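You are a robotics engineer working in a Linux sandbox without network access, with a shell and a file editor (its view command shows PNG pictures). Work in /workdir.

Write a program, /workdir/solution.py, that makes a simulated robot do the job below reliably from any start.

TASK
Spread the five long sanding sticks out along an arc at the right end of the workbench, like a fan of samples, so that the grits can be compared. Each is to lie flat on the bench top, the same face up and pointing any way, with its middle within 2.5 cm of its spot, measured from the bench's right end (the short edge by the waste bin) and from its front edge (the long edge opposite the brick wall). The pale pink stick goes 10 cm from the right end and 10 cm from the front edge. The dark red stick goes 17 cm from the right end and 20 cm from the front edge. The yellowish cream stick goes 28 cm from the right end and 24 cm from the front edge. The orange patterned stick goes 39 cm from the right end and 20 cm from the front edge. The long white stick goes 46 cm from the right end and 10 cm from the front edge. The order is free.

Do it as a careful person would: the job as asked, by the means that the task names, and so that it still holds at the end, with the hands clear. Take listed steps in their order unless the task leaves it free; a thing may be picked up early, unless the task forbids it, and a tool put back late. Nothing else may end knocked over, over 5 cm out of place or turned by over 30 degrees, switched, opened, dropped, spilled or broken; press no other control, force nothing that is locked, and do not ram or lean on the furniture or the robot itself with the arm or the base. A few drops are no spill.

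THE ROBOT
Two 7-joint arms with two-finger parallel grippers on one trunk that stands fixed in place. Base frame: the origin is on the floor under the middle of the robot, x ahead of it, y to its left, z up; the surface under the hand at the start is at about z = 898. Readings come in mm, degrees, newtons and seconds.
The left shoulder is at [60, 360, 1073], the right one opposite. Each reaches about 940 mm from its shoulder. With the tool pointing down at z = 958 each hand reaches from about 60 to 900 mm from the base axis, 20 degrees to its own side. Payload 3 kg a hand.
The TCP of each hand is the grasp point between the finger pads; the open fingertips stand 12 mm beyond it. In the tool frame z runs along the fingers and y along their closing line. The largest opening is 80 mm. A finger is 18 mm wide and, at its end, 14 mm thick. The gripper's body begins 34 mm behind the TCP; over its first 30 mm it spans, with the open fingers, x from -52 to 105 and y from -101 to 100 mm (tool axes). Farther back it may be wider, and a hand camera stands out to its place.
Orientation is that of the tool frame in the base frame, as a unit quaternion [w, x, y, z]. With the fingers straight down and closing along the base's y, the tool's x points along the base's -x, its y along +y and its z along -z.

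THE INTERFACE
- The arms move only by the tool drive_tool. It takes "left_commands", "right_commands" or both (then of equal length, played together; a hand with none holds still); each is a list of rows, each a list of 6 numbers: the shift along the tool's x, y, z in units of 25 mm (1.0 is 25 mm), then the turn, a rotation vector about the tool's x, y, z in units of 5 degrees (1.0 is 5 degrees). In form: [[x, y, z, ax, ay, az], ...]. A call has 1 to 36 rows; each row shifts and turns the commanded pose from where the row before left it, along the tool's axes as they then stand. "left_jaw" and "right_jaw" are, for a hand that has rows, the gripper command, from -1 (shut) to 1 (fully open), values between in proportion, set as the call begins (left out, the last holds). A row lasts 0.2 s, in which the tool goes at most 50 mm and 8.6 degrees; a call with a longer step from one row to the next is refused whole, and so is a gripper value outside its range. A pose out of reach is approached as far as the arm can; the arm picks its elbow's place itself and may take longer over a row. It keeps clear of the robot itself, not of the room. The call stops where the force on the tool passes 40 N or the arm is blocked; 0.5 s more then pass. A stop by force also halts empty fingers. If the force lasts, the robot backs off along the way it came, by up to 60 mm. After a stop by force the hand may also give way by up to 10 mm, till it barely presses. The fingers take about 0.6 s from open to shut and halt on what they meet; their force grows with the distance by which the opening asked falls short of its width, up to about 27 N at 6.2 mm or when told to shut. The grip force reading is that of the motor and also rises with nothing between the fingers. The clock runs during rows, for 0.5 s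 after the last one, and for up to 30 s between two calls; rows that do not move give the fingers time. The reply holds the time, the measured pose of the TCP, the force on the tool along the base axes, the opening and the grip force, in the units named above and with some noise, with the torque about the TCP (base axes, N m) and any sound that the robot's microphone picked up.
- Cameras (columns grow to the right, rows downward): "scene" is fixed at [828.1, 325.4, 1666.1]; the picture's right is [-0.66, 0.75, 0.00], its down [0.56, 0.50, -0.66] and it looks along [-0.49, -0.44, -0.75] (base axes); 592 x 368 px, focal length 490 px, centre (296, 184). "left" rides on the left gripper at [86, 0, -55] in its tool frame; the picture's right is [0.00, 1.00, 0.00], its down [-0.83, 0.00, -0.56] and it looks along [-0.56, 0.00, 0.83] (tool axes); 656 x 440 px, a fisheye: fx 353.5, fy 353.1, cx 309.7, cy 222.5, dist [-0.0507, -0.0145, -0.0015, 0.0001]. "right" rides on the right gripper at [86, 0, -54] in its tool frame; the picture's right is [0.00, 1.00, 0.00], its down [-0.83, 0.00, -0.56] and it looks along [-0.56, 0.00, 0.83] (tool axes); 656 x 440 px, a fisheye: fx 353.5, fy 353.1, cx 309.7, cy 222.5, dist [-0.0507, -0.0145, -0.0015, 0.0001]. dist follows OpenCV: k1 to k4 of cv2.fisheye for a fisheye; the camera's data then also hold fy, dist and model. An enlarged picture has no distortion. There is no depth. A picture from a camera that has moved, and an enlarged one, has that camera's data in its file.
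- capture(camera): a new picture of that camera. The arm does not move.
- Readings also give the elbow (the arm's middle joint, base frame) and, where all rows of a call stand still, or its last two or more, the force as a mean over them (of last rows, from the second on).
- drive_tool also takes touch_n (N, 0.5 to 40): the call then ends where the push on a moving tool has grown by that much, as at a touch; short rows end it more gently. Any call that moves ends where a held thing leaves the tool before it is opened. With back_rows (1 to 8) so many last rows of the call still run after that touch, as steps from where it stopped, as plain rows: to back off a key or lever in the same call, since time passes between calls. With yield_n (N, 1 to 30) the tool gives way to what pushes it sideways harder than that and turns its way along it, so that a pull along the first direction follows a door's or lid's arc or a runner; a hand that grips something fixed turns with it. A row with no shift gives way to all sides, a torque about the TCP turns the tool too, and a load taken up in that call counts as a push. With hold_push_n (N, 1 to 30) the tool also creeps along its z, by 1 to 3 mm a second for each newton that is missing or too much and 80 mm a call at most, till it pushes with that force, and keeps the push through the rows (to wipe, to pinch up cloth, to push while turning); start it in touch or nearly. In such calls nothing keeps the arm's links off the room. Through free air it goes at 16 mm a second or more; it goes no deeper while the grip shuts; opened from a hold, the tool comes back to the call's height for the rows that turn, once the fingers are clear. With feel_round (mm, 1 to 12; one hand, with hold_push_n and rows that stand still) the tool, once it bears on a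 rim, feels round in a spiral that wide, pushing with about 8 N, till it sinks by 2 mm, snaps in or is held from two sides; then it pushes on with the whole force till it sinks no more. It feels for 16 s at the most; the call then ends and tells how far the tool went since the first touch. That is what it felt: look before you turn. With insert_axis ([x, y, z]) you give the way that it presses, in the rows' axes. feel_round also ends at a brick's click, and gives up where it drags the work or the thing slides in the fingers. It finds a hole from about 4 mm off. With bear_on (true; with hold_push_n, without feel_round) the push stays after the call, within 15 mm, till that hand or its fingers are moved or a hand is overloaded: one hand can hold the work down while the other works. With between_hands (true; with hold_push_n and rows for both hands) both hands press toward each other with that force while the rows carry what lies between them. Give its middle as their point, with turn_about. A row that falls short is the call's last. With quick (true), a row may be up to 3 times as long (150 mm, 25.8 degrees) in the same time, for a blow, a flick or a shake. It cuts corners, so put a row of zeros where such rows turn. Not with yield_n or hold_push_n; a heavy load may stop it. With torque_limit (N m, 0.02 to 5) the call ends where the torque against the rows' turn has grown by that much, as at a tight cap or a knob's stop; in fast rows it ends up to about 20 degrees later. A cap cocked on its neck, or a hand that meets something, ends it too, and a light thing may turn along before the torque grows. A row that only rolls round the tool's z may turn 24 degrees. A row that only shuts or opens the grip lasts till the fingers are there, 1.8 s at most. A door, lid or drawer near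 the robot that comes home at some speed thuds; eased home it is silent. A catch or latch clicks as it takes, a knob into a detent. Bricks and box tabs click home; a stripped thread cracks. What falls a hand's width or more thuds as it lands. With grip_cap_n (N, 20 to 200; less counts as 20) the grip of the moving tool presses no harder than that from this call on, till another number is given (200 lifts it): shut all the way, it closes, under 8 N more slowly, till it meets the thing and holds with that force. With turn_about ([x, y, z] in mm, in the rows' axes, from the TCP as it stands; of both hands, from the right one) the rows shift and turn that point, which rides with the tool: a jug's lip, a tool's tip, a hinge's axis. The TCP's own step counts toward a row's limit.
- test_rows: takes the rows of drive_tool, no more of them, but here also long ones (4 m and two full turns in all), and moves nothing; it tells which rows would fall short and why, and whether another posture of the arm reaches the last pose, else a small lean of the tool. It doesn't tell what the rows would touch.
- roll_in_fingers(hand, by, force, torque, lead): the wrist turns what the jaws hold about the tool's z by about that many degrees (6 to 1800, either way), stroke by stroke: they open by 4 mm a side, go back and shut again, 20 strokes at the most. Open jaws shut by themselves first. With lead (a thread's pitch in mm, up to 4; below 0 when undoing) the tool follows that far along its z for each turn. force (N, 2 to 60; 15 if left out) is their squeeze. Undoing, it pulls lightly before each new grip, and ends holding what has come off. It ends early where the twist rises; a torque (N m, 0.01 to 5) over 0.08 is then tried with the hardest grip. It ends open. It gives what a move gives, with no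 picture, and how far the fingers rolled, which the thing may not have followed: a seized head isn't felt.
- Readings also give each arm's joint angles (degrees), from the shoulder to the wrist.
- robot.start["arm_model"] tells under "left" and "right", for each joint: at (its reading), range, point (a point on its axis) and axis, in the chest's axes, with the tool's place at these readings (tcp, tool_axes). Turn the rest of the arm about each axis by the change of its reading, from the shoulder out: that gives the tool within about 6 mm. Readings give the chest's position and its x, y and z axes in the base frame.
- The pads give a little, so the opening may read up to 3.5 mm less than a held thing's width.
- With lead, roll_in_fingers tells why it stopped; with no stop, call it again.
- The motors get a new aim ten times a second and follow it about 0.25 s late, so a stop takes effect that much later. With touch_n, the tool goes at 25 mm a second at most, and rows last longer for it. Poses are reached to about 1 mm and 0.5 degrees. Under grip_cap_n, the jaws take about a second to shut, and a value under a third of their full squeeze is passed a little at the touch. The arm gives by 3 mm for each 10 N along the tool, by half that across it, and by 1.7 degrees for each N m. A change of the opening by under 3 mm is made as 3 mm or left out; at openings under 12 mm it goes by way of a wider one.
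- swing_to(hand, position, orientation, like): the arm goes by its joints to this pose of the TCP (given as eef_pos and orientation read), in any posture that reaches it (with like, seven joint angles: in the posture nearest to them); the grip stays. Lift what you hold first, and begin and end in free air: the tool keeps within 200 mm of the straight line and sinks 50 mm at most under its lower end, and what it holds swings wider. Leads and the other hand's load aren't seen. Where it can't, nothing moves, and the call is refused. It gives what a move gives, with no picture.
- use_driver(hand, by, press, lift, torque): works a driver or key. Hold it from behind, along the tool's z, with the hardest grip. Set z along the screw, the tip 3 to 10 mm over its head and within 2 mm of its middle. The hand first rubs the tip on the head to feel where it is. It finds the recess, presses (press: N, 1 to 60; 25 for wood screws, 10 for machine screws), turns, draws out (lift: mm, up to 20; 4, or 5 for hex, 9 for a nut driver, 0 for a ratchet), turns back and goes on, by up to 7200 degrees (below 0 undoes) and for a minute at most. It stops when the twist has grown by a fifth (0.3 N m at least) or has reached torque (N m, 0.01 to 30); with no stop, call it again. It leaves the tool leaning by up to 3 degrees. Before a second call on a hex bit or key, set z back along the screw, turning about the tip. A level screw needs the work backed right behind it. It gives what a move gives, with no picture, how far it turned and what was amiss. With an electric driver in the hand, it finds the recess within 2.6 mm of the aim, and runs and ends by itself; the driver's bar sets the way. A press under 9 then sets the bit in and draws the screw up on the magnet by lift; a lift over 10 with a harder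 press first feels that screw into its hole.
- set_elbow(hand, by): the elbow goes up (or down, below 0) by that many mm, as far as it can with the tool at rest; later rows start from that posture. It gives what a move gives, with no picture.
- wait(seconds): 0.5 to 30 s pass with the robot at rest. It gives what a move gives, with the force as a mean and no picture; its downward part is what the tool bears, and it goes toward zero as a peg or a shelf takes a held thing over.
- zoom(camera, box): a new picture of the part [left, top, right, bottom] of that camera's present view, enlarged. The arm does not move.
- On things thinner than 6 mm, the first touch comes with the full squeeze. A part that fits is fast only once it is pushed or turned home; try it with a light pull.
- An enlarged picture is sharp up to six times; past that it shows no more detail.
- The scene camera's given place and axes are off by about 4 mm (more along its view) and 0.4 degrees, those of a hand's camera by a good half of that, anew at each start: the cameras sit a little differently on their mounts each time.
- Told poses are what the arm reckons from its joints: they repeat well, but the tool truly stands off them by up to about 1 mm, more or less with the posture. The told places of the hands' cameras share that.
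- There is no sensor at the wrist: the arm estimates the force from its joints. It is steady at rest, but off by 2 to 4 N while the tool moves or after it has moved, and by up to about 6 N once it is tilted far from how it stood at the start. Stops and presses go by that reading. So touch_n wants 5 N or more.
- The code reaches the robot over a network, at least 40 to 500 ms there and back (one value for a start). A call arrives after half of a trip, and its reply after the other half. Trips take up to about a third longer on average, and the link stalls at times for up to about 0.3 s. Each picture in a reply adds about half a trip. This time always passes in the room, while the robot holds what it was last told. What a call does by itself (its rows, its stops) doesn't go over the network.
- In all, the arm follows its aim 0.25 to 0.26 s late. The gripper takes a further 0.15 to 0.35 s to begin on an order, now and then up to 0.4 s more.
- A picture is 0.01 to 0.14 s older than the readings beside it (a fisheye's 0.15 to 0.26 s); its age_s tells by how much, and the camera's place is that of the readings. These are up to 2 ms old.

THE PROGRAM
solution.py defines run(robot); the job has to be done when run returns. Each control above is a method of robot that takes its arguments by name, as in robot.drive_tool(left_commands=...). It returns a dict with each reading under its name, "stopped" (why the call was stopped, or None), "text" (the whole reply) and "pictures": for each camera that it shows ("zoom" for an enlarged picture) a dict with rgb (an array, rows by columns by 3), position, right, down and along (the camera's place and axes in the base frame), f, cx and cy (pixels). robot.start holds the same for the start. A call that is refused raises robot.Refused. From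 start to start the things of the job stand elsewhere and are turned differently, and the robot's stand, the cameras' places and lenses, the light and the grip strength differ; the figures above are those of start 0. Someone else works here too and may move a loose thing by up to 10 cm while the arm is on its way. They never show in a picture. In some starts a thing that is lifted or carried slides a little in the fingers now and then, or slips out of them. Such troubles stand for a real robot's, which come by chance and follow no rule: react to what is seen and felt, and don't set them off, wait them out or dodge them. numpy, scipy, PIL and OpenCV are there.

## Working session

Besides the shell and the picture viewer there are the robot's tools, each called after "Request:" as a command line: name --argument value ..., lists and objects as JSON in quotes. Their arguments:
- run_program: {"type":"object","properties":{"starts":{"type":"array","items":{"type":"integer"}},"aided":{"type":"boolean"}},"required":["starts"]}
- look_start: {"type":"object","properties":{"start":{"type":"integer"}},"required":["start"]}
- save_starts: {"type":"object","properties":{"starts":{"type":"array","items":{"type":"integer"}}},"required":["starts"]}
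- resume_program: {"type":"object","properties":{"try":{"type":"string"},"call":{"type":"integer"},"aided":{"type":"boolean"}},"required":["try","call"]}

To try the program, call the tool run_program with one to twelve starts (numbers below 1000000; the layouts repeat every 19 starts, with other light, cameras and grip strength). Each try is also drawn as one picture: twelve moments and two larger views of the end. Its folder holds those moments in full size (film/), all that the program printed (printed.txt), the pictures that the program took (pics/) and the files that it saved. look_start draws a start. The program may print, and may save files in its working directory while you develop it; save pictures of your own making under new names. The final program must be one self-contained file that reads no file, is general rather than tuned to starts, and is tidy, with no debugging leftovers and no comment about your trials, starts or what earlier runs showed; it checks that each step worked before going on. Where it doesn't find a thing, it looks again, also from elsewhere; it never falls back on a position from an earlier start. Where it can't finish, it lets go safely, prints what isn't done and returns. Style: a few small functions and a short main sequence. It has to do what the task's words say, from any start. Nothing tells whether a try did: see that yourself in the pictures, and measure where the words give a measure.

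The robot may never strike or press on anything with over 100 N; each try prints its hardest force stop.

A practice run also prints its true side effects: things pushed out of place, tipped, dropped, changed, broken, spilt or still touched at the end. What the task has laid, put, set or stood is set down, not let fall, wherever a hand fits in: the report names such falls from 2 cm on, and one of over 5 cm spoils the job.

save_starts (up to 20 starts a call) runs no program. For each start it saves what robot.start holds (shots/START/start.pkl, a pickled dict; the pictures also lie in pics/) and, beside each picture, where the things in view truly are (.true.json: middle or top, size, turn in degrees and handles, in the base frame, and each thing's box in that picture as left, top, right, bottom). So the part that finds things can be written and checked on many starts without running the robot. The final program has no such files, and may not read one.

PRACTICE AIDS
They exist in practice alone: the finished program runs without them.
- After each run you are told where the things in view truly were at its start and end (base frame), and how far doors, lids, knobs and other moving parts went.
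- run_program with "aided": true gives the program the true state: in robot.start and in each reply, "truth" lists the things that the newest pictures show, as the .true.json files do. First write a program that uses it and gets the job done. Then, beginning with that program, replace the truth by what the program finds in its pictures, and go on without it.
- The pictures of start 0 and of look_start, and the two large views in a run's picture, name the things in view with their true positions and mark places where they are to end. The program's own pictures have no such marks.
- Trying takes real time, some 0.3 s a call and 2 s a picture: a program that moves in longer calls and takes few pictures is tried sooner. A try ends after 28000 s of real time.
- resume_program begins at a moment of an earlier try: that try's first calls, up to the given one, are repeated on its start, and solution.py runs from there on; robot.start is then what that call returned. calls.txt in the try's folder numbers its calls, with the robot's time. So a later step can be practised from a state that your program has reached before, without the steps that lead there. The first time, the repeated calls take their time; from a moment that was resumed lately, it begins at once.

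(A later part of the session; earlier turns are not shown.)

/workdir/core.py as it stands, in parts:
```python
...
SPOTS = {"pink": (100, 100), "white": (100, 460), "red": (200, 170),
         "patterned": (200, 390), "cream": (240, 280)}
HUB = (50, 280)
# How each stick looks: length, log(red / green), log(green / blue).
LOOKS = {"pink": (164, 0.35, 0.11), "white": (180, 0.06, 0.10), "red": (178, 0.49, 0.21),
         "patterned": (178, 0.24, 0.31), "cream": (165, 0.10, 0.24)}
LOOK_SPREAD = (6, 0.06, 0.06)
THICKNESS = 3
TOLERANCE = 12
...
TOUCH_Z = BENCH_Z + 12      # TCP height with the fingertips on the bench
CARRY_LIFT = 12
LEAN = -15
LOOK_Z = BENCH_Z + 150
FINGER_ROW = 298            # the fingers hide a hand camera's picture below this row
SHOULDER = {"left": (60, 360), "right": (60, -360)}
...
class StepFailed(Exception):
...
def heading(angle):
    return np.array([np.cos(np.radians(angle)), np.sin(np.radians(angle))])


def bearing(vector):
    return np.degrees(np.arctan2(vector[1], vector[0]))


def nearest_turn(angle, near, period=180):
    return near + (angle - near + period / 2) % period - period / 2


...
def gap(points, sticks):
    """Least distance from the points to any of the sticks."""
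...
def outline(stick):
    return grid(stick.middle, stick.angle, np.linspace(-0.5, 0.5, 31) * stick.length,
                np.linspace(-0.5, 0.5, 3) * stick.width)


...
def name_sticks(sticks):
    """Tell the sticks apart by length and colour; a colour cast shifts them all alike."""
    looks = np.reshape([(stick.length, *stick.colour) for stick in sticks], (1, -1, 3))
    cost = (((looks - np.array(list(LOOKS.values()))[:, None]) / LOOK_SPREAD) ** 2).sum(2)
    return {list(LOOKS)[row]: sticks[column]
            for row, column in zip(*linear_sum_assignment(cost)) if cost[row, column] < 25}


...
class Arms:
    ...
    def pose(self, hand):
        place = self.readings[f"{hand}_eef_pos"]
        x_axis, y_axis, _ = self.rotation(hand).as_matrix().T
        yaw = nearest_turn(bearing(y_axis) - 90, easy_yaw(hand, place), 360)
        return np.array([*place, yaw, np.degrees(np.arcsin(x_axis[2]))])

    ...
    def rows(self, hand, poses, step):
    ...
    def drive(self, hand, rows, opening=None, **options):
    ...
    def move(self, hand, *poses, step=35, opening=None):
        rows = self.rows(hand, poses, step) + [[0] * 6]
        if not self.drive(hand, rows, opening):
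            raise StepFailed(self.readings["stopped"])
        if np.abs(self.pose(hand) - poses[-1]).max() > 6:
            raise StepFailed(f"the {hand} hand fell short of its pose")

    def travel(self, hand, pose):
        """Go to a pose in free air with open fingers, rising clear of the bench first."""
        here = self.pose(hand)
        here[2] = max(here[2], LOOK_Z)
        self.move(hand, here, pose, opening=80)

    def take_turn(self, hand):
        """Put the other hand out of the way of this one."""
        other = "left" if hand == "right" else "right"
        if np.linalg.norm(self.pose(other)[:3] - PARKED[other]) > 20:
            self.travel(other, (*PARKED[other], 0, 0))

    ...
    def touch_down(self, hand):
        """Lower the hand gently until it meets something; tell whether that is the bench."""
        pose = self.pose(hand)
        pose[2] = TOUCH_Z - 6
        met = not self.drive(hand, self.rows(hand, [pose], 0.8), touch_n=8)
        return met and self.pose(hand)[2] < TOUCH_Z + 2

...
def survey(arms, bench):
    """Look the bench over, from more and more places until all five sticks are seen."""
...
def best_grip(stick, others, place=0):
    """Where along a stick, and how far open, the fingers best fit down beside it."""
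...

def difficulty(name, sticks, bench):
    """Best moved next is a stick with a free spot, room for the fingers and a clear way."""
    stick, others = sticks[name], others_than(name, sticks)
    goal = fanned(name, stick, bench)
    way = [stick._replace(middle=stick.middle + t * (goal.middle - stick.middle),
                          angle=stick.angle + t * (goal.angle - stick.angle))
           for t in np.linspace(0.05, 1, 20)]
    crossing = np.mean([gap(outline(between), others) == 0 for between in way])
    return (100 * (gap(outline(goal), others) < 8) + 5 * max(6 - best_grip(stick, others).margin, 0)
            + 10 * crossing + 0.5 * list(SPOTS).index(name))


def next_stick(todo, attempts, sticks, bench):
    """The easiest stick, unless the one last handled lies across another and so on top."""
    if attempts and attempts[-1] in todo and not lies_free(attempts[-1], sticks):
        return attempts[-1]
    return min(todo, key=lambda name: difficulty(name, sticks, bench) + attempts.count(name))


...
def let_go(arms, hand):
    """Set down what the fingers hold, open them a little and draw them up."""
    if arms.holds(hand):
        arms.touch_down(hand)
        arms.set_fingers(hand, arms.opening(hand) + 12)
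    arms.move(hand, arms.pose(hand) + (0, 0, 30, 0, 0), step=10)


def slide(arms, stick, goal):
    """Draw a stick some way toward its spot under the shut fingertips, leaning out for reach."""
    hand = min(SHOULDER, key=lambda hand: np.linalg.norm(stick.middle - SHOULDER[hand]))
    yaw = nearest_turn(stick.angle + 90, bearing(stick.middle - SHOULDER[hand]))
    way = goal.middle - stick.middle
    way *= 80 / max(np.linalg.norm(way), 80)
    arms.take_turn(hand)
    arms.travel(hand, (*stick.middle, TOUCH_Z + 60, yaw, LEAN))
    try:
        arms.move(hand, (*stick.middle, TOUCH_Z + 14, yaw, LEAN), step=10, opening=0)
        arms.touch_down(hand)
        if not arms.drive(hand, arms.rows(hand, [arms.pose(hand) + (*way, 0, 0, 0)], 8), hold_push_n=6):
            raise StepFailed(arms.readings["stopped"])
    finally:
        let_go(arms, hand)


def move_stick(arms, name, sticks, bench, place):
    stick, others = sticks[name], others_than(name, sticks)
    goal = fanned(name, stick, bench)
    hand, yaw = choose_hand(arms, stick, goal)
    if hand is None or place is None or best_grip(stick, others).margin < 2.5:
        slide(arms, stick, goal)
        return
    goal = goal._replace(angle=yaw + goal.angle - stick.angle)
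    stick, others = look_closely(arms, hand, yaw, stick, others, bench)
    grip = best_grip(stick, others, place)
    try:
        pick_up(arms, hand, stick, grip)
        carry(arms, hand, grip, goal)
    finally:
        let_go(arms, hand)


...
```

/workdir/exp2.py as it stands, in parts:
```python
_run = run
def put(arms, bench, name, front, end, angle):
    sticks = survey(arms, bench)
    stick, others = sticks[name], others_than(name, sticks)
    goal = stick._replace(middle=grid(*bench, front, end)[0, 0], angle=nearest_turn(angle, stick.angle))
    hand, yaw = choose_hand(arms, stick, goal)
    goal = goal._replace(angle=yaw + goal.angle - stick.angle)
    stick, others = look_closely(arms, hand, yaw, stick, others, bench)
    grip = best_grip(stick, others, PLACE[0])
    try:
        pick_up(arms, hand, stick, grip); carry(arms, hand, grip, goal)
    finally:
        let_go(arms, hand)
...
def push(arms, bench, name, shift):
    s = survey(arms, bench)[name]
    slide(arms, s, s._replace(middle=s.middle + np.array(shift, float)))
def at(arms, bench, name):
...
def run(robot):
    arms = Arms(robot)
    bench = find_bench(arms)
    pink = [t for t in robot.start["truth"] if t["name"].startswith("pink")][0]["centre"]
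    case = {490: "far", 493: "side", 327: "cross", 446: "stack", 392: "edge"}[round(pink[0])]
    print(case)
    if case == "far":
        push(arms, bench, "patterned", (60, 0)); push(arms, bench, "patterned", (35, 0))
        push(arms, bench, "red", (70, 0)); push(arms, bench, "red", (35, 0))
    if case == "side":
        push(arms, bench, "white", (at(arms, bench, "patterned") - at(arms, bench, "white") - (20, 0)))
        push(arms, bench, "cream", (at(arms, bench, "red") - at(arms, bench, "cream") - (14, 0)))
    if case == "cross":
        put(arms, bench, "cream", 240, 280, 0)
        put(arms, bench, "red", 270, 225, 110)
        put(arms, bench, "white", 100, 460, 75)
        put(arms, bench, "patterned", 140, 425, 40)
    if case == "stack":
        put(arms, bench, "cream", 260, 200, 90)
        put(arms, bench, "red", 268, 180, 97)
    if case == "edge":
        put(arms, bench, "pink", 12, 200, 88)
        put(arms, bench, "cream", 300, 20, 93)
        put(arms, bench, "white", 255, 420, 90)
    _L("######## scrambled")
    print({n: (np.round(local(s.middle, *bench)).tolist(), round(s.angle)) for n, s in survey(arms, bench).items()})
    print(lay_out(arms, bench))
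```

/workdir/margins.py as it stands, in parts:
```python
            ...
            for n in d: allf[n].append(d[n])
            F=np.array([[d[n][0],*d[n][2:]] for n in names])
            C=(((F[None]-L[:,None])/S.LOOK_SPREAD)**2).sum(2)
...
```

```bash
cd /workdir && echo ---116; tail -7 runs/009_start116/log.txt | cut -c1-150; echo ---119; grep -n -B5 -A1 "FAILED\|SLID" runs/009_start119/log.txt | grep -v "seen\|survey" | cut -c1-130 | head -70; echo ---124; sed -n '/scrambled/,$p' runs/009_start124/log.txt | grep "survey\|==\|picked\|SLID" | cut -c1-260
```

```text
---116
  seen (708.5 -235.5 a90.0 L176 W19.5 c0.47 0.19) (655.1 -219.5 a90.2 L164 W19.5 c0.09 0.21) (638.9 -46.0 a90.2 L178 W20.5 c0.07 0.11) (726.1 -52.3 a8
survey pink(491.0 -125.0 a90.0 L163 W20.5 c0.35 0.12) white(638.9 -46.0 a90.2 L178 W20.5 c0.07 0.11) red(708.5 -235.5 a90.0 L176 W19.5 c0.47 0.19) pat
    t41.6 right 638.0 -44.6 970.0 0.6 -14.9 F [1.1, -0.4, 1.2] o 80.0 0.1  
    t43.7 right 638.9 -46.5 924.1 -0.1 -14.9 F [0.3, -0.6, 0.8] o 0.0 18.2  
    t49.0 right 639.5 -46.1 914.8 -0.1 -15.1 F [0.5, -2.2, -0.1] o 0.0 18.5 stopped in row 22 (right hand): the force on the tool changed by as much a
    t51.7 right 698.0 -51.5 911.9 -0.0 -14.7 F [-0.4, -2.0, 4.5] o 0.0 0.0 stopped in row 9 (right hand): the force on the tool passed its limit at 40
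    t53.5 right 697.9 -51.9 942.1 -0.0 -14.7 F [1.5, 0.1, 1.7] o 0.0 0.0  
---119
12-    t27.8 left 760.4 21.3 970.4 -0.1 -14.7 F [0.3, 0.3, -1.5] o 80.0 0.0  
13-    t29.6 left 760.7 20.8 923.6 -0.0 -15.1 F [-0.1, 1.0, -0.8] o 0.0 18.7  
14-    t33.7 left 760.5 20.2 915.1 -0.1 -15.4 F [-0.4, 0.6, 0.0] o 0.0 18.9 stopped in row 18 (left hand): the force on the tool c
15-    t35.9 left 820.9 20.7 913.6 -0.1 -15.4 F [0.2, -0.5, -1.4] o 0.0 18.7  
16-    t37.5 left 820.5 20.1 943.6 -0.1 -15.4 F [-0.5, 0.3, -2.1] o 0.0 18.8  
17:  SLID
18-    t42.5 left 401.6 452.2 1181.1 -0.3 -0.1 F [0.4, 0.3, -1.8] o 79.6 0.1  
--
25-    t58.9 left 798.6 21.9 971.3 -0.4 -15.2 F [0.5, 0.0, -2.5] o 79.6 0.1  
26-    t60.6 left 795.0 20.8 924.1 -0.2 -14.8 F [1.1, -0.5, -1.5] o 0.0 19.2  
27-    t65.5 left 796.2 20.7 914.8 -0.2 -14.8 F [0.9, -0.4, -0.8] o 0.0 18.5 stopped in row 22 (left hand): the force on the tool 
28-    t67.1 left 830.6 19.8 914.8 -0.4 -14.9 F [-1.9, -0.9, 4.3] o 0.0 18.7  
29-    t68.7 left 831.1 20.7 941.6 -0.3 -14.9 F [1.1, 0.4, -0.8] o 0.0 18.7  
30:  SLID
31-    t70.1 left 830.2 21.2 1030.0 -0.5 -15.1 F [0.7, -0.5, -1.2] o 79.8 0.1  
--
45-    t94.2 right 752.9 -181.2 970.3 -0.2 -14.9 F [-0.4, -0.2, 1.2] o 80.0 0.1  
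46-    t96.0 right 752.9 -181.6 924.1 -0.2 -14.9 F [0.4, -0.3, 1.9] o 0.0 18.5  
47-    t101.0 right 752.9 -181.4 913.3 -0.2 -14.9 F [0.5, 0.0, 1.8] o 0.0 18.5 stopped in row 22 (right hand): the force on the to
48-    t103.4 right 823.9 -181.7 910.7 -0.2 -14.9 F [-1.6, -0.2, 2.1] o 0.0 19.4  
49-    t105.0 right 823.6 -181.4 939.9 -0.2 -14.9 F [0.5, -0.5, 0.5] o 0.0 18.9  
50:  SLID
51-    t108.8 right 514.5 -79.8 1190.6 0.3 21.9 F [0.4, -0.2, 0.5] o 79.8 0.0  
--
56-    t114.9 right 765.8 -182.4 969.7 -0.1 -14.7 F [-0.1, -1.2, 1.1] o 79.8 0.1  
57-    t116.6 right 767.4 -180.9 924.1 -0.0 -15.1 F [-1.1, 0.1, 1.9] o 0.0 14.9  
58-    t121.8 right 767.2 -181.3 913.4 -0.1 -15.1 F [1.2, -0.7, 1.9] o 0.0 15.0 stopped in row 23 (right hand): the force on the t
59-    t123.4 right 802.5 -181.3 912.2 -0.1 -15.1 F [-1.6, -0.5, 2.4] o 0.0 15.3  
60-    t125.0 right 802.5 -181.0 943.0 -0.1 -15.2 F [-1.3, 0.0, -0.2] o 0.0 15.3  
61:  SLID
62-######## scrambled
--
118-    t216.0 left 826.8 19.6 970.2 -1.1 -14.9 F [-0.2, -0.8, -1.1] o 79.8 0.0  
119-    t217.8 left 827.8 20.2 923.4 -1.0 -14.9 F [0.2, -0.4, -1.7] o 0.0 19.0  
120-    t222.7 left 827.6 20.5 915.0 -1.1 -15.2 F [-0.4, -0.5, -1.3] o 0.0 18.8 stopped in row 21 (left hand): the force on the to
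121-    t225.2 left 754.5 38.2 914.6 -1.0 -15.9 F [5.5, -1.1, 11.5] o 0.0 18.8  
122-    t226.8 left 752.2 39.1 935.9 -0.9 -15.3 F [1.1, -0.5, -1.6] o 0.0 18.9  
123:== FAILED patterned the left hand fell short of its pose
124-    t231.6 left 402.3 449.7 1182.9 -0.2 0.3 F [-0.3, -1.0, -1.8] o 80.0 0.0  
--
134-    t244.9 right 688.6 -167.6 940.2 89.4 -0.3 F [0.0, -0.1, 0.7] o 34.9 0.1  
135-    t246.3 right 688.6 -167.5 916.0 89.8 0.2 F [0.0, -1.0, 0.8] o 34.9 0.0  
136-    t250.1 right 688.7 -167.6 908.7 89.8 0.0 F [-2.2, -1.8, 7.5] o 34.4 0.1  
137-    t251.7 right 688.2 -167.2 934.8 89.8 0.2 F [-0.4, 0.3, -0.9] o 34.9 0.1  
138:== FAILED cream the fingers did not come down on the bench
139-    t256.0 right 514.0 -78.5 1189.7 -0.3 21.8 F [0.2, -0.2, -0.7] o 80.0 0.0  
---124
survey pink(442.6 -155.5 a89.8 L164 W20.0 c0.30 0.05) white(624.0 -78.0 a90.0 L179 W20.0 c0.03 0.06) red(526.5 -162.4 a100.6 L185 W15.0 c0.42 0.13) patterned(706.4 -98.2 a89.8 L176 W22.0 c0.20 0.24) cream(517.3 -150.6 a86.5 L162 W15.0 c0.18 0.13)
survey pink(442.5 -156.0 a90.0 L163 W20.0 c0.29 0.05) white(623.8 -77.8 a89.6 L179 W20.0 c0.03 0.06) red(526.0 -162.7 a100.8 L185 W15.0 c0.42 0.13) patterned(706.0 -98.0 a90.0 L176 W22.0 c0.20 0.24) cream(517.0 -150.9 a86.3 L162 W15.0 c0.16 0.13)
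== move pink
  picked Grip(offset=0, opening=np.float64(36.0), margin=8)
survey pink(357.5 -251.9 a105.4 L163 W20.0 c0.30 0.06) white(624.1 -77.3 a89.8 L179 W20.0 c0.03 0.06) red(526.5 -164.2 a100.4 L185 W15.0 c0.42 0.13) patterned(706.7 -98.0 a89.6 L176 W23.0 c0.20 0.24) cream(517.0 -150.2 a86.4 L162 W15.0 c0.16 0.13)
== move white
  picked Grip(offset=0, opening=np.float64(35.5), margin=8)
survey pink(357.8 -252.9 a105.0 L164 W20.0 c0.32 0.06) white(360.1 109.2 a74.4 L179 W20.0 c0.05 0.11) red(521.0 -148.7 a92.7 L162 W24.0 c0.38 0.13) patterned(707.1 -97.7 a89.8 L176 W22.0 c0.20 0.24)
== move red
== FAILED red it is not in the fingers
survey pink(357.2 -251.9 a105.4 L164 W20.0 c0.32 0.06) white(360.1 110.2 a74.2 L180 W20.0 c0.04 0.11) red(521.7 -160.5 a92.4 L184 W19.0 c0.43 0.13) patterned(707.7 -97.0 a89.6 L177 W22.5 c0.20 0.24)
== move red
  picked Grip(offset=0, opening=np.float64(34.5), margin=8)
survey pink(358.3 -252.6 a105.4 L164 W20.0 c0.32 0.06) white(360.4 110.6 a74.6 L180 W20.0 c0.05 0.11) red(456.8 -183.6 a143.8 L184 W19.0 c0.44 0.13) patterned(708.0 -97.5 a90.0 L177 W22.5 c0.20 0.24)
== move patterned
  picked Grip(offset=0, opening=np.float64(37.5), margin=8)
survey pink(358.2 -252.1 a105.4 L164 W20.0 c0.32 0.06) white(360.1 110.7 a74.2 L180 W20.0 c0.05 0.11) red(456.4 -183.3 a143.8 L184 W19.0 c0.43 0.13) cream(459.7 37.9 a36.0 L176 W22.0 c0.13 0.27)
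== move cream
  picked Grip(offset=0, opening=np.float64(37.5), margin=8)
survey pink(357.4 -252.5 a105.4 L164 W20.0 c0.32 0.06) white(360.0 109.7 a74.2 L179 W20.0 c0.05 0.11) red(456.3 -183.4 a143.6 L184 W19.0 c0.44 0.14) patterned(500.2 -72.3 a-0.4 L176 W22.0 c0.20 0.26)
== move patterned
  picked Grip(offset=0, opening=np.float64(37.0), margin=8)
survey pink(358.2 -252.6 a105.2 L164 W20.0 c0.32 0.06) white(360.1 110.2 a74.4 L180 W20.0 c0.05 0.11) red(456.9 -182.8 a143.8 L184 W19.0 c0.44 0.14) patterned(462.0 39.7 a36.2 L177 W22.0 c0.18 0.27)
```

```bash
cd /workdir && python - <<'EOF'
s=open('core.py').read()
def rep(a,b):
    global s
    assert s.count(a)==1,(s.count(a),a)
    s=s.replace(a,b)
rep('''# How each stick looks: length, log(red / green), log(green / blue).
LOOKS = {"pink": (164, 0.35, 0.11), "white": (180, 0.06, 0.10), "red": (178, 0.49, 0.21),
         "patterned": (178, 0.24, 0.31), "cream": (165, 0.10, 0.24)}
LOOK_SPREAD = (6, 0.06, 0.06)
''','''# How each stick looks: length, width, log(red / green), log(green / blue).
LOOKS = {"pink": (164, 20, 0.35, 0.11), "white": (180, 20, 0.06, 0.10), "red": (178, 19, 0.49, 0.20),
         "patterned": (177, 22.5, 0.23, 0.30), "cream": (164, 19, 0.10, 0.22)}
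LOOK_SPREAD = (4.5, 1.5, 0.07, 0.07)
''')
rep('''    """Tell the sticks apart by length and colour; a colour cast shifts them all alike."""
    looks = np.reshape([(stick.length, *stick.colour) for stick in sticks], (1, -1, 3))''',
'''    """Tell the sticks apart by size and colour; a colour cast shifts them all alike."""
    looks = np.reshape([(stick.length, stick.width, *stick.colour) for stick in sticks], (1, -1, 4))''')
rep('''LEAN = -15
''','''UPRIGHT_REACH = 795         # from the shoulder, with the fingers straight down
FINGER_ROOM = 2.5           # least clearance between a finger and a stick beside it
''')
rep('''        pose[2] = TOUCH_Z - 6
        met = not self.drive(hand, self.rows(hand, [pose], 0.8), touch_n=8)
''','''        pose[2] = TOUCH_Z - 10
        met = not self.drive(hand, self.rows(hand, [pose], 0.8), touch_n=7)
''')
rep('''def difficulty(name, sticks, bench):
    """Best moved next is a stick with a free spot, room for the fingers and a clear way."""''',
'''def difficulty(name, attempts, sticks, bench):
    """Best moved next is a stick with a free spot, a clear way and room for the fingers."""''')
rep('''    crossing = np.mean([gap(outline(between), others) == 0 for between in way])
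    return (100 * (gap(outline(goal), others) < 8) + 5 * max(6 - best_grip(stick, others).margin, 0)
            + 10 * crossing + 0.5 * list(SPOTS).index(name))
''','''    return (gap(outline(goal), others) < 8, attempts.count(name) // 3,
            sum(gap(outline(between), others) == 0 for between in way),
            -min(best_grip(stick, others).margin, 6))
''')
rep('''difficulty(name, sticks, bench) + attempts.count(name))''','''difficulty(name, attempts, sticks, bench))''')
i=s.index('def slide('); j=s.index('def move_stick(')
s=s[:i]+'''def slide(arms, stick, goal):
    """Draw a stick that cannot be pinched where it lies toward its spot, under shut fingertips."""
    hand = min(SHOULDER, key=lambda hand: np.linalg.norm(stick.middle - SHOULDER[hand]))
    outward = stick.middle - SHOULDER[hand]
    yaw = nearest_turn(stick.angle + 90, bearing(outward))
    # Leaning fingers reach farther, and touch with their near edge.
    tilt, ahead = (-15, 6) if np.linalg.norm(outward) > UPRIGHT_REACH else (0, 0)
    point = stick.middle + ahead * heading(yaw)
    way = goal.middle - stick.middle
    way *= 80 / max(np.linalg.norm(way), 80)
    arms.take_turn(hand)
    arms.travel(hand, (*point, TOUCH_Z + 50, yaw, tilt))
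    try:
        arms.move(hand, (*point, TOUCH_Z + 12, yaw, tilt), step=10, opening=0)
        arms.touch_down(hand)
        if not arms.drive(hand, arms.rows(hand, [arms.pose(hand) + (*way, 0, 0, 0)], 6), hold_push_n=6):
            raise StepFailed(arms.readings["stopped"])
    finally:
        let_go(arms, hand)


'''+s[j:]
rep("margin < 2.5:","margin < FINGER_ROOM:")
open('core.py','w').write(s)

m=open('margins.py').read()
m=m.replace("F=np.array([[d[n][0],*d[n][2:]] for n in names])","F=np.array([d[n] for n in names])")
open('margins.py','w').write(m)

e=open('exp2.py').read()
e=e.replace("def put(arms, bench, name, front, end, angle):\n","def put(*a):\n    for _ in range(4):\n        try: return put1(*a)\n        except StepFailed as r: print('scramble:', str(r)[:60])\ndef put1(arms, bench, name, front, end, angle):\n")
e=e.replace("    slide(arms, s, s._replace(middle=s.middle + np.array(shift, float)))","    try: slide(arms, s, s._replace(middle=s.middle + np.array(shift, float)))\n    except StepFailed as r: print('scramble:', str(r)[:60])")
e=e.replace('''push(arms, bench, "patterned", (60, 0)); push(arms, bench, "patterned", (35, 0))
        push(arms, bench, "red", (70, 0)); push(arms, bench, "red", (35, 0))''','''push(arms, bench, "patterned", (30, 0)); push(arms, bench, "patterned", (60, 0))
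        push(arms, bench, "red", (80, 0)); push(arms, bench, "red", (25, 0)); push(arms, bench, "red", (20, 0))''')
e=e.replace('''    if case == "stack":''','''    if case == "moved":
        try: move_stick(arms, "cream", survey(arms, bench), bench, 0)
        except StepFailed as r: print('scramble:', r)
    if case == "stack":''')
e=e.replace('''327: "cross", 446: "stack"''','''327: "moved", 446: "cross"''')
open('exp2.py','w').write(e)
EOF
python margins.py 'runs/00[67]*' | grep "id margin" | awk '{print $4,$7}' | tr '\n' ';'; cat core.py devtail.py exp2.py > solution.py
```

```text
28.0 1.5;27.6 4.5;28.4 2.5;27.1 2.0;27.4 1.2;29.3 1.4;28.4 2.8;25.9 0.9;28.7 0.7;28.2 0.7;28.4 1.4;27.5 2.0;26.5 1.5;28.1 7.0;27.5 3.4;24.7 1.1;27.4 3.0;26.9 1.5;
```

Request:
run_program --starts '[119,116,123,124]' --aided true

```text
start 119: the program crashed; ended at 50 s after 29 calls; force stops 0; side effects: none; picture: runs/010_start119/film.png
truly, at the start (base frame, mm): pink sanding stick middle [490.0, -50.0, 899.0], turned -90.0 degrees; workbench middle [782.0, 900.0, 449.0], turned -90.0 degrees; red sanding stick middle [754.0, -182.0, 899.0], turned -90.0 degrees; cream sanding stick middle [690.0, -169.0, 899.0], turned -90.0 degrees; patterned sanding stick middle [760.0, 21.0, 899.0], turned -90.0 degrees; white sanding stick middle [673.0, 13.0, 899.0], turned -90.0 degrees; black pigment tub middle [634.0, 261.0, 922.0], turned -90.0 degrees; copper parts bag middle [712.0, 215.0, 904.0]; model holder stand middle [660.0, 408.0, 930.0], turned -90.0 degrees; grey parts bag middle [731.0, 295.0, 904.0]; amber lens bag middle [739.0, 336.0, 918.0]; hand drill grip middle [697.0, 409.0, 914.0], turned -86.0 degrees; red glue tube middle [754.0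, 366.0, 909.0], turned -73.0 degrees; red glue tube cap middle [747.0, 392.0, 909.0], turned -73.0 degrees; short sanding stick middle [727.0, 470.0, 901.0], turned -33.0 degrees; red bottle tip middle [780.0, 423.0, 903.0], turned -109.0 degrees
truly, at the end (base frame, mm): pink sanding stick middle [490.0, -50.0, 899.0], turned -90.0 degrees; workbench middle [782.0, 900.0, 449.0], turned -90.0 degrees; red sanding stick middle [754.0, -182.0, 899.0], turned -90.0 degrees; cream sanding stick middle [690.0, -169.0, 899.0], turned -90.0 degrees; patterned sanding stick middle [784.0, 20.0, 899.0], turned -90.0 degrees; white sanding stick middle [673.0, 13.0, 899.0], turned -90.0 degrees; copper parts bag middle [712.0, 215.0, 904.0]; large parts bag middle [862.0, 229.0, 903.0]; scale rule middle [960.0, 205.0, 906.0], turned -76.0 degrees; black pigment tub middle [634.0, 261.0, 922.0], turned -90.0 degrees; grey parts bag middle [731.0, 295.0, 904.0]; colour chart case middle [1053.0, 161.0, 903.0], turned -65.0 degrees; amber lens bag middle [739.0, 336.0, 918.0]; toy robot middle [957.0, 303.0, 910.0], turned -109.0 degrees; red glue tube middle [754.0, 366.0, 909.0], turned -73.0 degrees; red glue tube cap middle [747.0, 392.0, 909.0], turned -73.0 degrees
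far
On the way to a view: the left hand fell short of its pose
On the way to a view: the left hand fell short of its pose
On the way to a view: the left hand fell short of its pose
On the way to a view: the left hand fell short of its pose
On the way to a view: the left hand fell short of its pose
On the way to a view: the left hand fell short of its pose
Traceback (most recent call last):
  File "solution.py", line 598, in run
    push(arms, bench, "patterned", (30, 0)); push(arms, bench, "patterned", (60, 0))
                                             ~~~~^^^^^^^^^^^^^^^^^^^^^^^^^^^^^^^^^^^
  File "solution.py", line 586, in push
    s = survey(arms, bench)[name]
        ~~~~~~~~~~~~~~~~~~~^^^^^^
KeyError: 'patterned'

start 116: the program ran to its end; ended at 331 s after 148 calls; force stops 0; side effects: none; picture: runs/010_start116/film.png
truly, at the start (base frame, mm): pink sanding stick middle [493.0, -123.0, 899.0], turned -90.0 degrees; workbench middle [732.0, 900.0, 449.0], turned -90.0 degrees; red sanding stick middle [710.0, -234.0, 899.0], turned -90.0 degrees; cream sanding stick middle [656.0, -218.0, 899.0], turned -90.0 degrees; patterned sanding stick middle [728.0, -50.0, 899.0], turned -90.0 degrees; white sanding stick middle [640.0, -44.0, 899.0], turned -90.0 degrees; black pigment tub middle [584.0, 261.0, 922.0], turned -90.0 degrees; copper parts bag middle [662.0, 215.0, 904.0]; grey parts bag middle [681.0, 295.0, 904.0]; amber lens bag middle [689.0, 336.0, 918.0]; red glue tube middle [704.0, 366.0, 909.0], turned -73.0 degrees; large parts bag middle [812.0, 229.0, 903.0]; model holder stand middle [610.0, 408.0, 930.0], turned -90.0 degrees; hand drill grip middle [647.0, 409.0, 914.0], turned -86.0 degrees; red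 glue tube cap middle [697.0, 392.0, 909.0], turned -73.0 degrees; red bottle tip middle [730.0, 423.0, 903.0], turned -109.0 degrees
truly, at the end (base frame, mm): pink sanding stick middle [364.0, -202.0, 899.0], turned -74.0 degrees; workbench middle [732.0, 900.0, 449.0], turned -90.0 degrees; red sanding stick middle [464.0, -131.0, 899.0], turned -36.0 degrees; cream sanding stick middle [504.0, -21.0, 899.0], turned 180.0 degrees; patterned sanding stick middle [462.0, 89.0, 899.0], turned -144.0 degrees; white sanding stick middle [363.0, 158.0, 899.0], turned -106.0 degrees; model holder stand middle [610.0, 408.0, 930.0], turned -90.0 degrees; hand drill grip middle [647.0, 409.0, 914.0], turned -86.0 degrees; black pigment tub middle [584.0, 261.0, 922.0], turned -90.0 degrees; parts tray middle [400.0, 700.0, 907.0], turned -90.0 degrees; window insert middle [659.0, 497.0, 901.0], turned -7.0 degrees; computer mouse middle [661.0, 563.0, 918.0], turned -78.0 degrees; window insert middle [669.0, 493.0, 901.0], turned -63.0 degrees; short sanding stick middle [677.0, 470.0, 901.0], turned -33.0 degrees; black paint jar cap middle [712.0, 473.0, 939.0], turned -165.0 degrees; window insert middle [676.0, 502.0, 901.0], turned -86.0 degrees
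side
{'pink': ([228.0, 176.0], 90), 'white': ([361.0, 309.0], 90), 'red': ([447.0, 65.0], 90), 'patterned': ([463.0, 249.0], 90), 'cream': ([420.0, 71.0], 90)}
[]

start 123: the program ran to its end; ended at 254 s after 112 calls; force stops 0; side effects: none; picture: runs/010_start123/film.png
truly, at the start (base frame, mm): pink sanding stick middle [327.0, -79.0, 899.0], turned -90.0 degrees; workbench middle [732.0, 900.0, 449.0], turned -90.0 degrees; red sanding stick middle [710.0, -224.0, 899.0], turned -90.0 degrees; cream sanding stick middle [640.0, -224.0, 899.0], turned -90.0 degrees; patterned sanding stick middle [710.0, -34.0, 899.0], turned -90.0 degrees; white sanding stick middle [625.0, -47.0, 899.0], turned -90.0 degrees; black pigment tub middle [584.0, 261.0, 922.0], turned -90.0 degrees; copper parts bag middle [662.0, 215.0, 904.0]; grey parts bag middle [681.0, 295.0, 904.0]; amber lens bag middle [689.0, 336.0, 918.0]; model holder stand middle [610.0, 408.0, 930.0], turned -90.0 degrees; red glue tube middle [704.0, 366.0, 909.0], turned -73.0 degrees; hand drill grip middle [647.0, 409.0, 914.0], turned -86.0 degrees; large parts bag middle [812.0, 229.0, 903.0]; red glue tube cap middle [697.0, 392.0, 909.0], turned -73.0 degrees; red bottle tip middle [730.0, 423.0, 903.0], turned -109.0 degrees
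truly, at the end (base frame, mm): pink sanding stick middle [361.0, -199.0, 899.0], turned -75.0 degrees; workbench middle [732.0, 900.0, 449.0], turned -90.0 degrees; red sanding stick middle [460.0, -129.0, 899.0], turned -36.0 degrees; cream sanding stick middle [505.0, -21.0, 899.0], turned -180.0 degrees; patterned sanding stick middle [464.0, 91.0, 899.0], turned -143.0 degrees; white sanding stick middle [362.0, 162.0, 899.0], turned -106.0 degrees; model holder stand middle [610.0, 408.0, 930.0], turned -90.0 degrees; hand drill grip middle [647.0, 409.0, 914.0], turned -86.0 degrees; black pigment tub middle [584.0, 261.0, 922.0], turned -90.0 degrees; parts tray middle [400.0, 700.0, 907.0], turned -90.0 degrees; computer mouse middle [661.0, 563.0, 918.0], turned -78.0 degrees; window insert middle [669.0, 493.0, 901.0], turned -63.0 degrees; short sanding stick middle [677.0, 470.0, 901.0], turned -33.0 degrees; black paint jar cap middle [712.0, 473.0, 939.0], turned -165.0 degrees; window insert middle [676.0, 502.0, 901.0], turned -86.0 degrees; window insert middle [685.0, 512.0, 901.0], turned -40.0 degrees
moved
{'pink': ([62.0, 221.0], 90), 'white': ([361.0, 252.0], 90), 'red': ([445.0, 75.0], 90), 'patterned': ([446.0, 265.0], 90), 'cream': ([241.0, 280.0], 0)}
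[]

start 124: the program ran to its end; ended at 901 s after 453 calls; force stops 0; side effects: none; picture: runs/010_start124/film.png
truly, at the start (base frame, mm): pink sanding stick middle [446.0, -154.0, 899.0], turned -90.0 degrees; workbench middle [733.0, 850.0, 449.0], turned -90.0 degrees; red sanding stick middle [703.0, -277.0, 899.0], turned -90.0 degrees; cream sanding stick middle [640.0, -287.0, 899.0], turned -90.0 degrees; patterned sanding stick middle [710.0, -97.0, 899.0], turned -90.0 degrees; white sanding stick middle [627.0, -77.0, 899.0], turned -90.0 degrees; black pigment tub middle [584.0, 211.0, 922.0], turned -90.0 degrees; copper parts bag middle [663.0, 165.0, 904.0]
truly, at the end (base frame, mm): pink sanding stick middle [363.0, -257.0, 899.0], turned -74.0 degrees; workbench middle [733.0, 850.0, 449.0], turned -90.0 degrees; red sanding stick middle [460.0, -180.0, 899.0], turned -36.0 degrees; cream sanding stick middle [504.0, -69.0, 899.0], turned 180.0 degrees; patterned sanding stick middle [464.0, 42.0, 899.0], turned -144.0 degrees; white sanding stick middle [362.0, 112.0, 899.0], turned -106.0 degrees; model holder stand middle [611.0, 358.0, 930.0], turned -90.0 degrees; parts tray middle [400.0, 650.0, 907.0], turned -90.0 degrees; hand drill grip middle [647.0, 359.0, 914.0], turned -86.0 degrees; computer mouse middle [661.0, 513.0, 918.0], turned -78.0 degrees; strip of black tape middle [599.0, 639.0, 900.0], turned -90.0 degrees; black paint jar cap middle [712.0, 423.0, 939.0], turned -165.0 degrees; short sanding stick middle [677.0, 420.0, 901.0], turned -33.0 degrees; black pigment tub middle [584.0, 211.0, 922.0], turned -90.0 degrees; black paint jar middle [712.0, 423.0, 922.0], turned -165.0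 degrees; red glue tube cap middle [697.0, 342.0, 909.0], turned -73.0 degrees
truly, parts that move: nipper handle turns from 0 (shut) to 16 (open) degrees: -0 at the start, -0 to -0 on the way, -0 at the end
cross
{'pink': ([181.0, 201.0], 90), 'white': ([97.0, 458.0], 74), 'red': ([267.0, 229.0], 109), 'patterned': ([140.0, 426.0], 39), 'cream': ([241.0, 281.0], -2)}
The cream stick: the fingers did not come down on the bench
The cream stick: the fingers did not come down on the bench
The cream stick: the fingers did not come down on the bench
[]
```

```bash
cd /workdir && tail -22 runs/010_start119/log.txt | grep -v "seen\|survey" | cut -c1-170 | head -14; tail -12 runs/010_start119/calls.txt | cut -c1-200; for s in 116 124; do echo ---$s; sed -n '/scrambled/,$p' runs/010_start$s/log.txt | grep "survey\|==\|picked\|SLID" | sed 's/ c[-0-9.]* [-0-9.]*)/)/g; s/np.float64//g' | cut -c1-230; done
```

```text
    t23.6 right 398.2 -479.1 1178.1 -0.5 0.0 F [0.2, -0.5, 1.3] o 80.0 0.2  
    t28.2 left 759.9 20.6 961.0 0.0 0.0 F [0.3, -0.1, -1.0] o 80.0 0.0  
    t29.8 left 761.1 22.3 921.4 -0.0 0.1 F [-0.4, 0.9, -1.5] o 0.0 18.8  
    t33.6 left 760.9 22.1 913.1 -0.0 0.1 F [-0.6, 0.7, -1.0] o 0.0 18.6 stopped in row 17 (left hand): the force on the tool changed by as much as was asked; the  
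    t35.5 left 790.6 21.1 913.2 -0.1 -0.1 F [-1.6, 0.5, 5.7] o 0.0 18.6  
    t37.2 left 789.9 22.4 938.9 -0.0 -0.1 F [-0.8, 0.2, -2.2] o 0.0 19.0  
  SLID
    t38.5 left 789.9 22.3 939.0 -0.0 -0.1 F [-0.8, 0.1, -2.4] o 79.6 0.0  
    t40.8 left 787.4 23.5 955.3 -0.0 -0.1 F [0.1, 0.3, -1.6] o 79.6 0.0  
    t43.3 left 786.6 24.2 969.2 -0.0 -0.1 F [0.9, 0.1, -2.0] o 79.6 0.2  
    t45.0 left 784.7 25.1 977.2 -0.0 -0.1 F [-0.7, -0.3, -2.3] o 79.6 0.0  
    t47.5 left 783.3 25.4 987.9 0.0 -0.0 F [-0.5, -0.1, -1.0] o 79.6 0.1  
    t50.0 left 781.8 25.5 1000.6 0.0 -0.6 F [0.1, 0.8, -1.0] o 79.6 0.1  
18 38.5 s drive_tool
19 38.5 s capture
20 40.8 s drive_tool
21 40.9 s capture
22 43.3 s drive_tool
23 43.4 s capture
24 45.0 s drive_tool
25 45.1 s capture
26 47.5 s drive_tool
27 47.6 s capture
28 50.0 s drive_tool
29 50.0 s capture
---116
survey pink(491.2 -125.2 a90.0 L163 W20.0) white(624.3 7.8 a90.4 L179 W20.0) red(710.1 -235.5 a89.8 L176 W20.0) patterned(726.0 -52.2 a90.0 L176 W22.5) cream(683.2 -230.5 a89.6 L164 W20.0)
survey pink(491.1 -125.2 a90.2 L164 W20.0) white(624.4 7.8 a90.2 L179 W20.0) red(710.0 -235.5 a90.0 L176 W19.0) patterned(725.9 -52.2 a90.2 L176 W23.0) cream(683.2 -231.0 a89.6 L164 W19.5)
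== move pink
  picked Grip(offset=0, opening=(35.5), margin=8)
survey pink(362.4 -204.0 a105.8 L163 W20.0) white(624.6 7.7 a90.6 L178 W20.0) red(710.2 -236.0 a89.6 L176 W19.5) patterned(726.2 -52.5 a89.6 L176 W23.0) cream(683.2 -230.8 a89.6 L164 W20.0)
== move white
  picked Grip(offset=0, opening=(35.5), margin=8)
survey pink(362.5 -203.8 a105.6 L164 W20.5) white(361.4 155.9 a74.0 L179 W20.0) red(710.5 -236.0 a90.0 L177 W20.0) patterned(726.4 -52.2 a90.2 L176 W22.5) cream(683.6 -230.5 a89.8 L164 W20.0)
== move patterned
  picked Grip(offset=0, opening=(37.0), margin=8)
survey pink(362.6 -204.0 a105.6 L164 W20.0) white(361.4 154.9 a74.0 L179 W20.0) red(710.9 -236.0 a89.8 L176 W19.0) patterned(460.4 86.1 a36.2 L176 W22.0) cream(683.8 -230.8 a89.6 L164 W20.0)
== move cream
  SLID
survey pink(362.5 -203.8 a105.6 L163 W20.5) white(361.6 155.9 a74.0 L179 W20.0) red(710.5 -236.0 a90.0 L177 W19.5) patterned(460.6 86.7 a36.0 L176 W22.0) cream(670.6 -215.3 a89.8 L164 W20.0)
== move cream
  picked Grip(offset=0, opening=(26.5), margin=(3.401706735233308))
survey pink(362.4 -203.8 a105.8 L164 W20.0) white(361.3 155.7 a74.0 L179 W20.5) red(709.0 -236.2 a90.0 L176 W20.0) patterned(460.5 86.8 a36.2 L176 W22.0) cream(503.0 -23.6 a-0.2 L164 W19.0)
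== move red
  picked Grip(offset=0, opening=(34.0), margin=8)
survey pink(362.4 -203.8 a105.8 L164 W20.0) white(361.1 155.9 a74.0 L179 W20.0) red(461.6 -132.3 a144.4 L177 W18.5) patterned(460.4 87.0 a36.2 L176 W22.0) cream(503.0 -23.8 a-0.4 L164 W19.0)
---124
survey pink(442.1 -149.3 a90.2 L176 W20.0) white(358.5 108.1 a74.0 L184 W20.0) red(527.7 -120.6 a108.8 L182 W18.5) patterned(400.5 75.8 a39.2 L176 W22.5) cream(502.0 -69.1 a-2.3 L164 W19.0)
survey pink(442.4 -149.0 a90.2 L176 W20.0) white(358.9 108.9 a74.0 L185 W20.0) red(527.2 -121.0 a108.6 L182 W18.0) patterned(400.9 76.3 a39.0 L176 W22.0) cream(501.2 -69.4 a-1.8 L164 W19.0)
== move pink
  picked Grip(offset=0, opening=(35.5), margin=8)
survey pink(357.7 -252.2 a105.4 L175 W20.0) white(358.5 108.0 a73.8 L185 W20.0) red(462.7 -172.6 a160.4 L177 W18.0) patterned(400.5 75.8 a39.2 L176 W22.0) cream(393.9 -154.9 a21.6 L165 W19.0)
== move pink
  picked Grip(offset=0, opening=(36.0), margin=8)
survey pink(358.0 -250.9 a105.2 L175 W20.0) white(358.8 108.4 a74.0 L185 W20.0) red(465.4 -171.3 a159.6 L177 W18.0) patterned(400.7 76.1 a39.0 L176 W22.0) cream(396.7 -152.9 a21.2 L165 W19.0)
== move pink
  picked Grip(offset=20, opening=(36.0), margin=8)
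survey pink(357.4 -252.4 a105.4 L175 W20.0) white(357.8 108.2 a74.0 L185 W20.0) red(467.7 -171.2 a159.4 L177 W18.5) patterned(399.9 75.8 a39.0 L176 W22.0) cream(398.7 -152.7 a21.6 L165 W19.5)
== move pink
  picked Grip(offset=-20, opening=(36.0), margin=8)
survey pink(357.8 -250.7 a105.4 L175 W20.0) white(358.1 108.1 a74.0 L185 W20.0) red(470.7 -170.0 a158.6 L177 W18.0) patterned(400.4 76.0 a38.8 L176 W22.5) cream(401.2 -150.7 a21.2 L165 W19.0)
== move pink
  SLID
survey pink(358.9 -249.9 a105.8 L175 W20.0) white(358.6 108.4 a73.8 L185 W20.0) red(470.7 -170.1 a158.4 L177 W18.0) patterned(400.6 76.0 a39.0 L176 W22.0) cream(401.2 -150.7 a21.2 L165 W19.0)
== move pink
  picked Grip(offset=0, opening=(36.0), margin=8)
survey pink(357.2 -250.9 a105.4 L175 W20.0) white(358.1 108.1 a74.0 L185 W20.0) red(471.5 -169.8 a158.4 L177 W18.0) patterned(400.3 75.8 a39.0 L176 W22.5) cream(402.1 -150.3 a21.2 L165 W19.0)
== move pink
  picked Grip(offset=35, opening=(35.5), margin=8)
survey pink(357.6 -251.4 a105.4 L176 W20.0) white(358.3 108.0 a74.3 L185 W20.0) red(474.2 -169.4 a157.8 L177 W18.5) patterned(400.3 75.6 a39.2 L176 W22.5) cream(404.6 -149.2 a21.6 L165 W19.0)
== move pink
  SLID
survey pink(360.0 -250.2 a105.8 L176 W20.0) white(358.4 108.0 a74.0 L185 W20.0) red(474.2 -169.4 a157.8 L177 W18.5) patterned(400.6 75.7 a39.0 L176 W22.5) cream(404.6 -149.3 a21.4 L165 W19.0)
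== move pink
  picked Grip(offset=0, opening=(36.0), margin=8)
survey pink(358.4 -251.1 a105.2 L176 W20.0) white(358.7 108.0 a74.0 L185 W20.0) red(476.0 -168.5 a157.4 L177 W18.5) patterned(400.6 75.7 a39.0 L176 W23.0) cream(406.6 -148.5 a21.4 L165 W19.0)
== move pink
  picked Grip(offset=-35, opening=(35.5), margin=8)
survey pink(358.6 -253.6 a105.4 L175 W20.0) white(359.0 107.4 a74.0 L184 W19.5) patterned(400.5 75.8 a39.2 L176 W22.5) cream(409.0 -148.1 a22.0 L164 W19.0)
== move cream
== FAILED cream the fingers did not come down on the bench
survey pink(358.6 -253.3 a105.4 L175 W20.0) white(359.0 107.9 a73.8 L184 W20.0) patterned(400.4 76.0 a38.8 L176 W22.5) cream(408.3 -148.1 a21.8 L165 W19.0)
== move cream
== FAILED cream the fingers did not come down on the bench
survey pink(358.2 -253.9 a105.4 L176 W20.0) white(358.4 107.0 a74.0 L184 W19.5) patterned(401.0 76.0 a39.0 L176 W22.5) cream(409.2 -148.6 a21.8 L165 W19.0)
== move cream
== FAILED cream the fingers did not come down on the bench
survey pink(357.7 -254.3 a105.4 L176 W20.0) white(358.1 107.2 a74.3 L185 W20.0) patterned(400.6 75.7 a39.0 L176 W22.0) cream(408.9 -148.2 a21.4 L165 W19.0)
== move cream
  picked Grip(offset=-20, opening=(35.0), margin=8)
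survey pink(359.3 -259.0 a105.8 L164 W20.0) white(358.6 108.0 a73.8 L185 W20.0) red(541.6 -124.0 a113.2 L180 W18.5) patterned(400.6 75.7 a39.0 L176 W22.5) cream(501.2 -70.9 a-0.6 L164 W19.0)
== move cream
  SLID
survey pink(359.3 -259.0 a105.8 L164 W20.0) white(358.2 107.6 a74.3 L185 W20.0) red(541.7 -123.5 a113.2 L180 W19.0) patterned(400.6 75.7 a39.0 L176 W22.5) cream(501.5 -70.8 a-0.4 L164 W19.0)
== move cream
  picked Grip(offset=-20, opening=(35.0), margin=(6.581507216554836))
survey pink(359.3 -259.0 a105.8 L164 W20.0) white(358.7 108.0 a74.0 L184 W19.5) red(540.1 -121.5 a113.6 L180 W18.5) patterned(400.6 75.7 a39.0 L176 W22.0) cream(500.5 -70.0 a-0.4 L164 W19.0)
== move cream
  picked Grip(offset=60, opening=(34.5), margin=(7.091766961797301))
survey pink(359.0 -259.0 a105.4 L164 W20.0) white(358.4 107.6 a73.8 L185 W20.0) red(540.2 -121.3 a113.2 L180 W18.5) patterned(400.3 75.3 a38.8 L176 W22.0) cream(501.0 -70.1 a-0.8 L164 W19.0)
== move cream
  SLID
survey pink(359.3 -259.0 a105.8 L164 W20.0) white(358.1 108.1 a74.0 L185 W20.0) red(540.7 -121.2 a113.6 L180 W18.5) patterned(400.3 76.1 a39.0 L176 W22.5) cream(501.2 -69.8 a-0.8 L164 W19.0)
== move cream
  picked Grip(offset=-20, opening=(31.0), margin=6)
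survey pink(359.0 -259.0 a105.4 L164 W20.0) white(358.3 107.6 a74.0 L185 W20.0) red(541.5 -117.4 a112.6 L185 W19.0) patterned(400.6 75.7 a39.0 L176 W22.0) cream(502.0 -70.7 a-0.6 L164 W19.0)
== move cream
  picked Grip(offset=-35, opening=(34.5), margin=8)
survey pink(359.1 -258.9 a105.6 L164 W20.5) white(358.4 108.0 a74.0 L185 W20.0) red(540.1 -120.1 a113.8 L180 W18.5) patterned(400.3 75.6 a39.2 L176 W22.5) cream(501.0 -71.4 a-0.6 L164 W19.0)
== move patterned
  picked Grip(offset=0, opening=(38.0), margin=(6.424218327931193))
survey pink(359.2 -259.2 a105.6 L164 W20.0) white(359.1 110.5 a74.2 L179 W20.0) red(540.0 -119.5 a114.0 L180 W18.5) patterned(460.9 40.2 a36.4 L176 W22.0) cream(501.0 -70.9 a-0.6 L164 W19.0)
== move red
  picked Grip(offset=0, opening=(34.0), margin=8)
survey pink(359.3 -259.0 a105.8 L164 W20.0) white(359.3 111.0 a74.2 L179 W20.0) red(456.6 -180.9 a143.8 L177 W18.0) patterned(460.8 40.4 a36.0 L176 W22.0) cream(500.5 -70.3 a-0.4 L164 W19.0)
```

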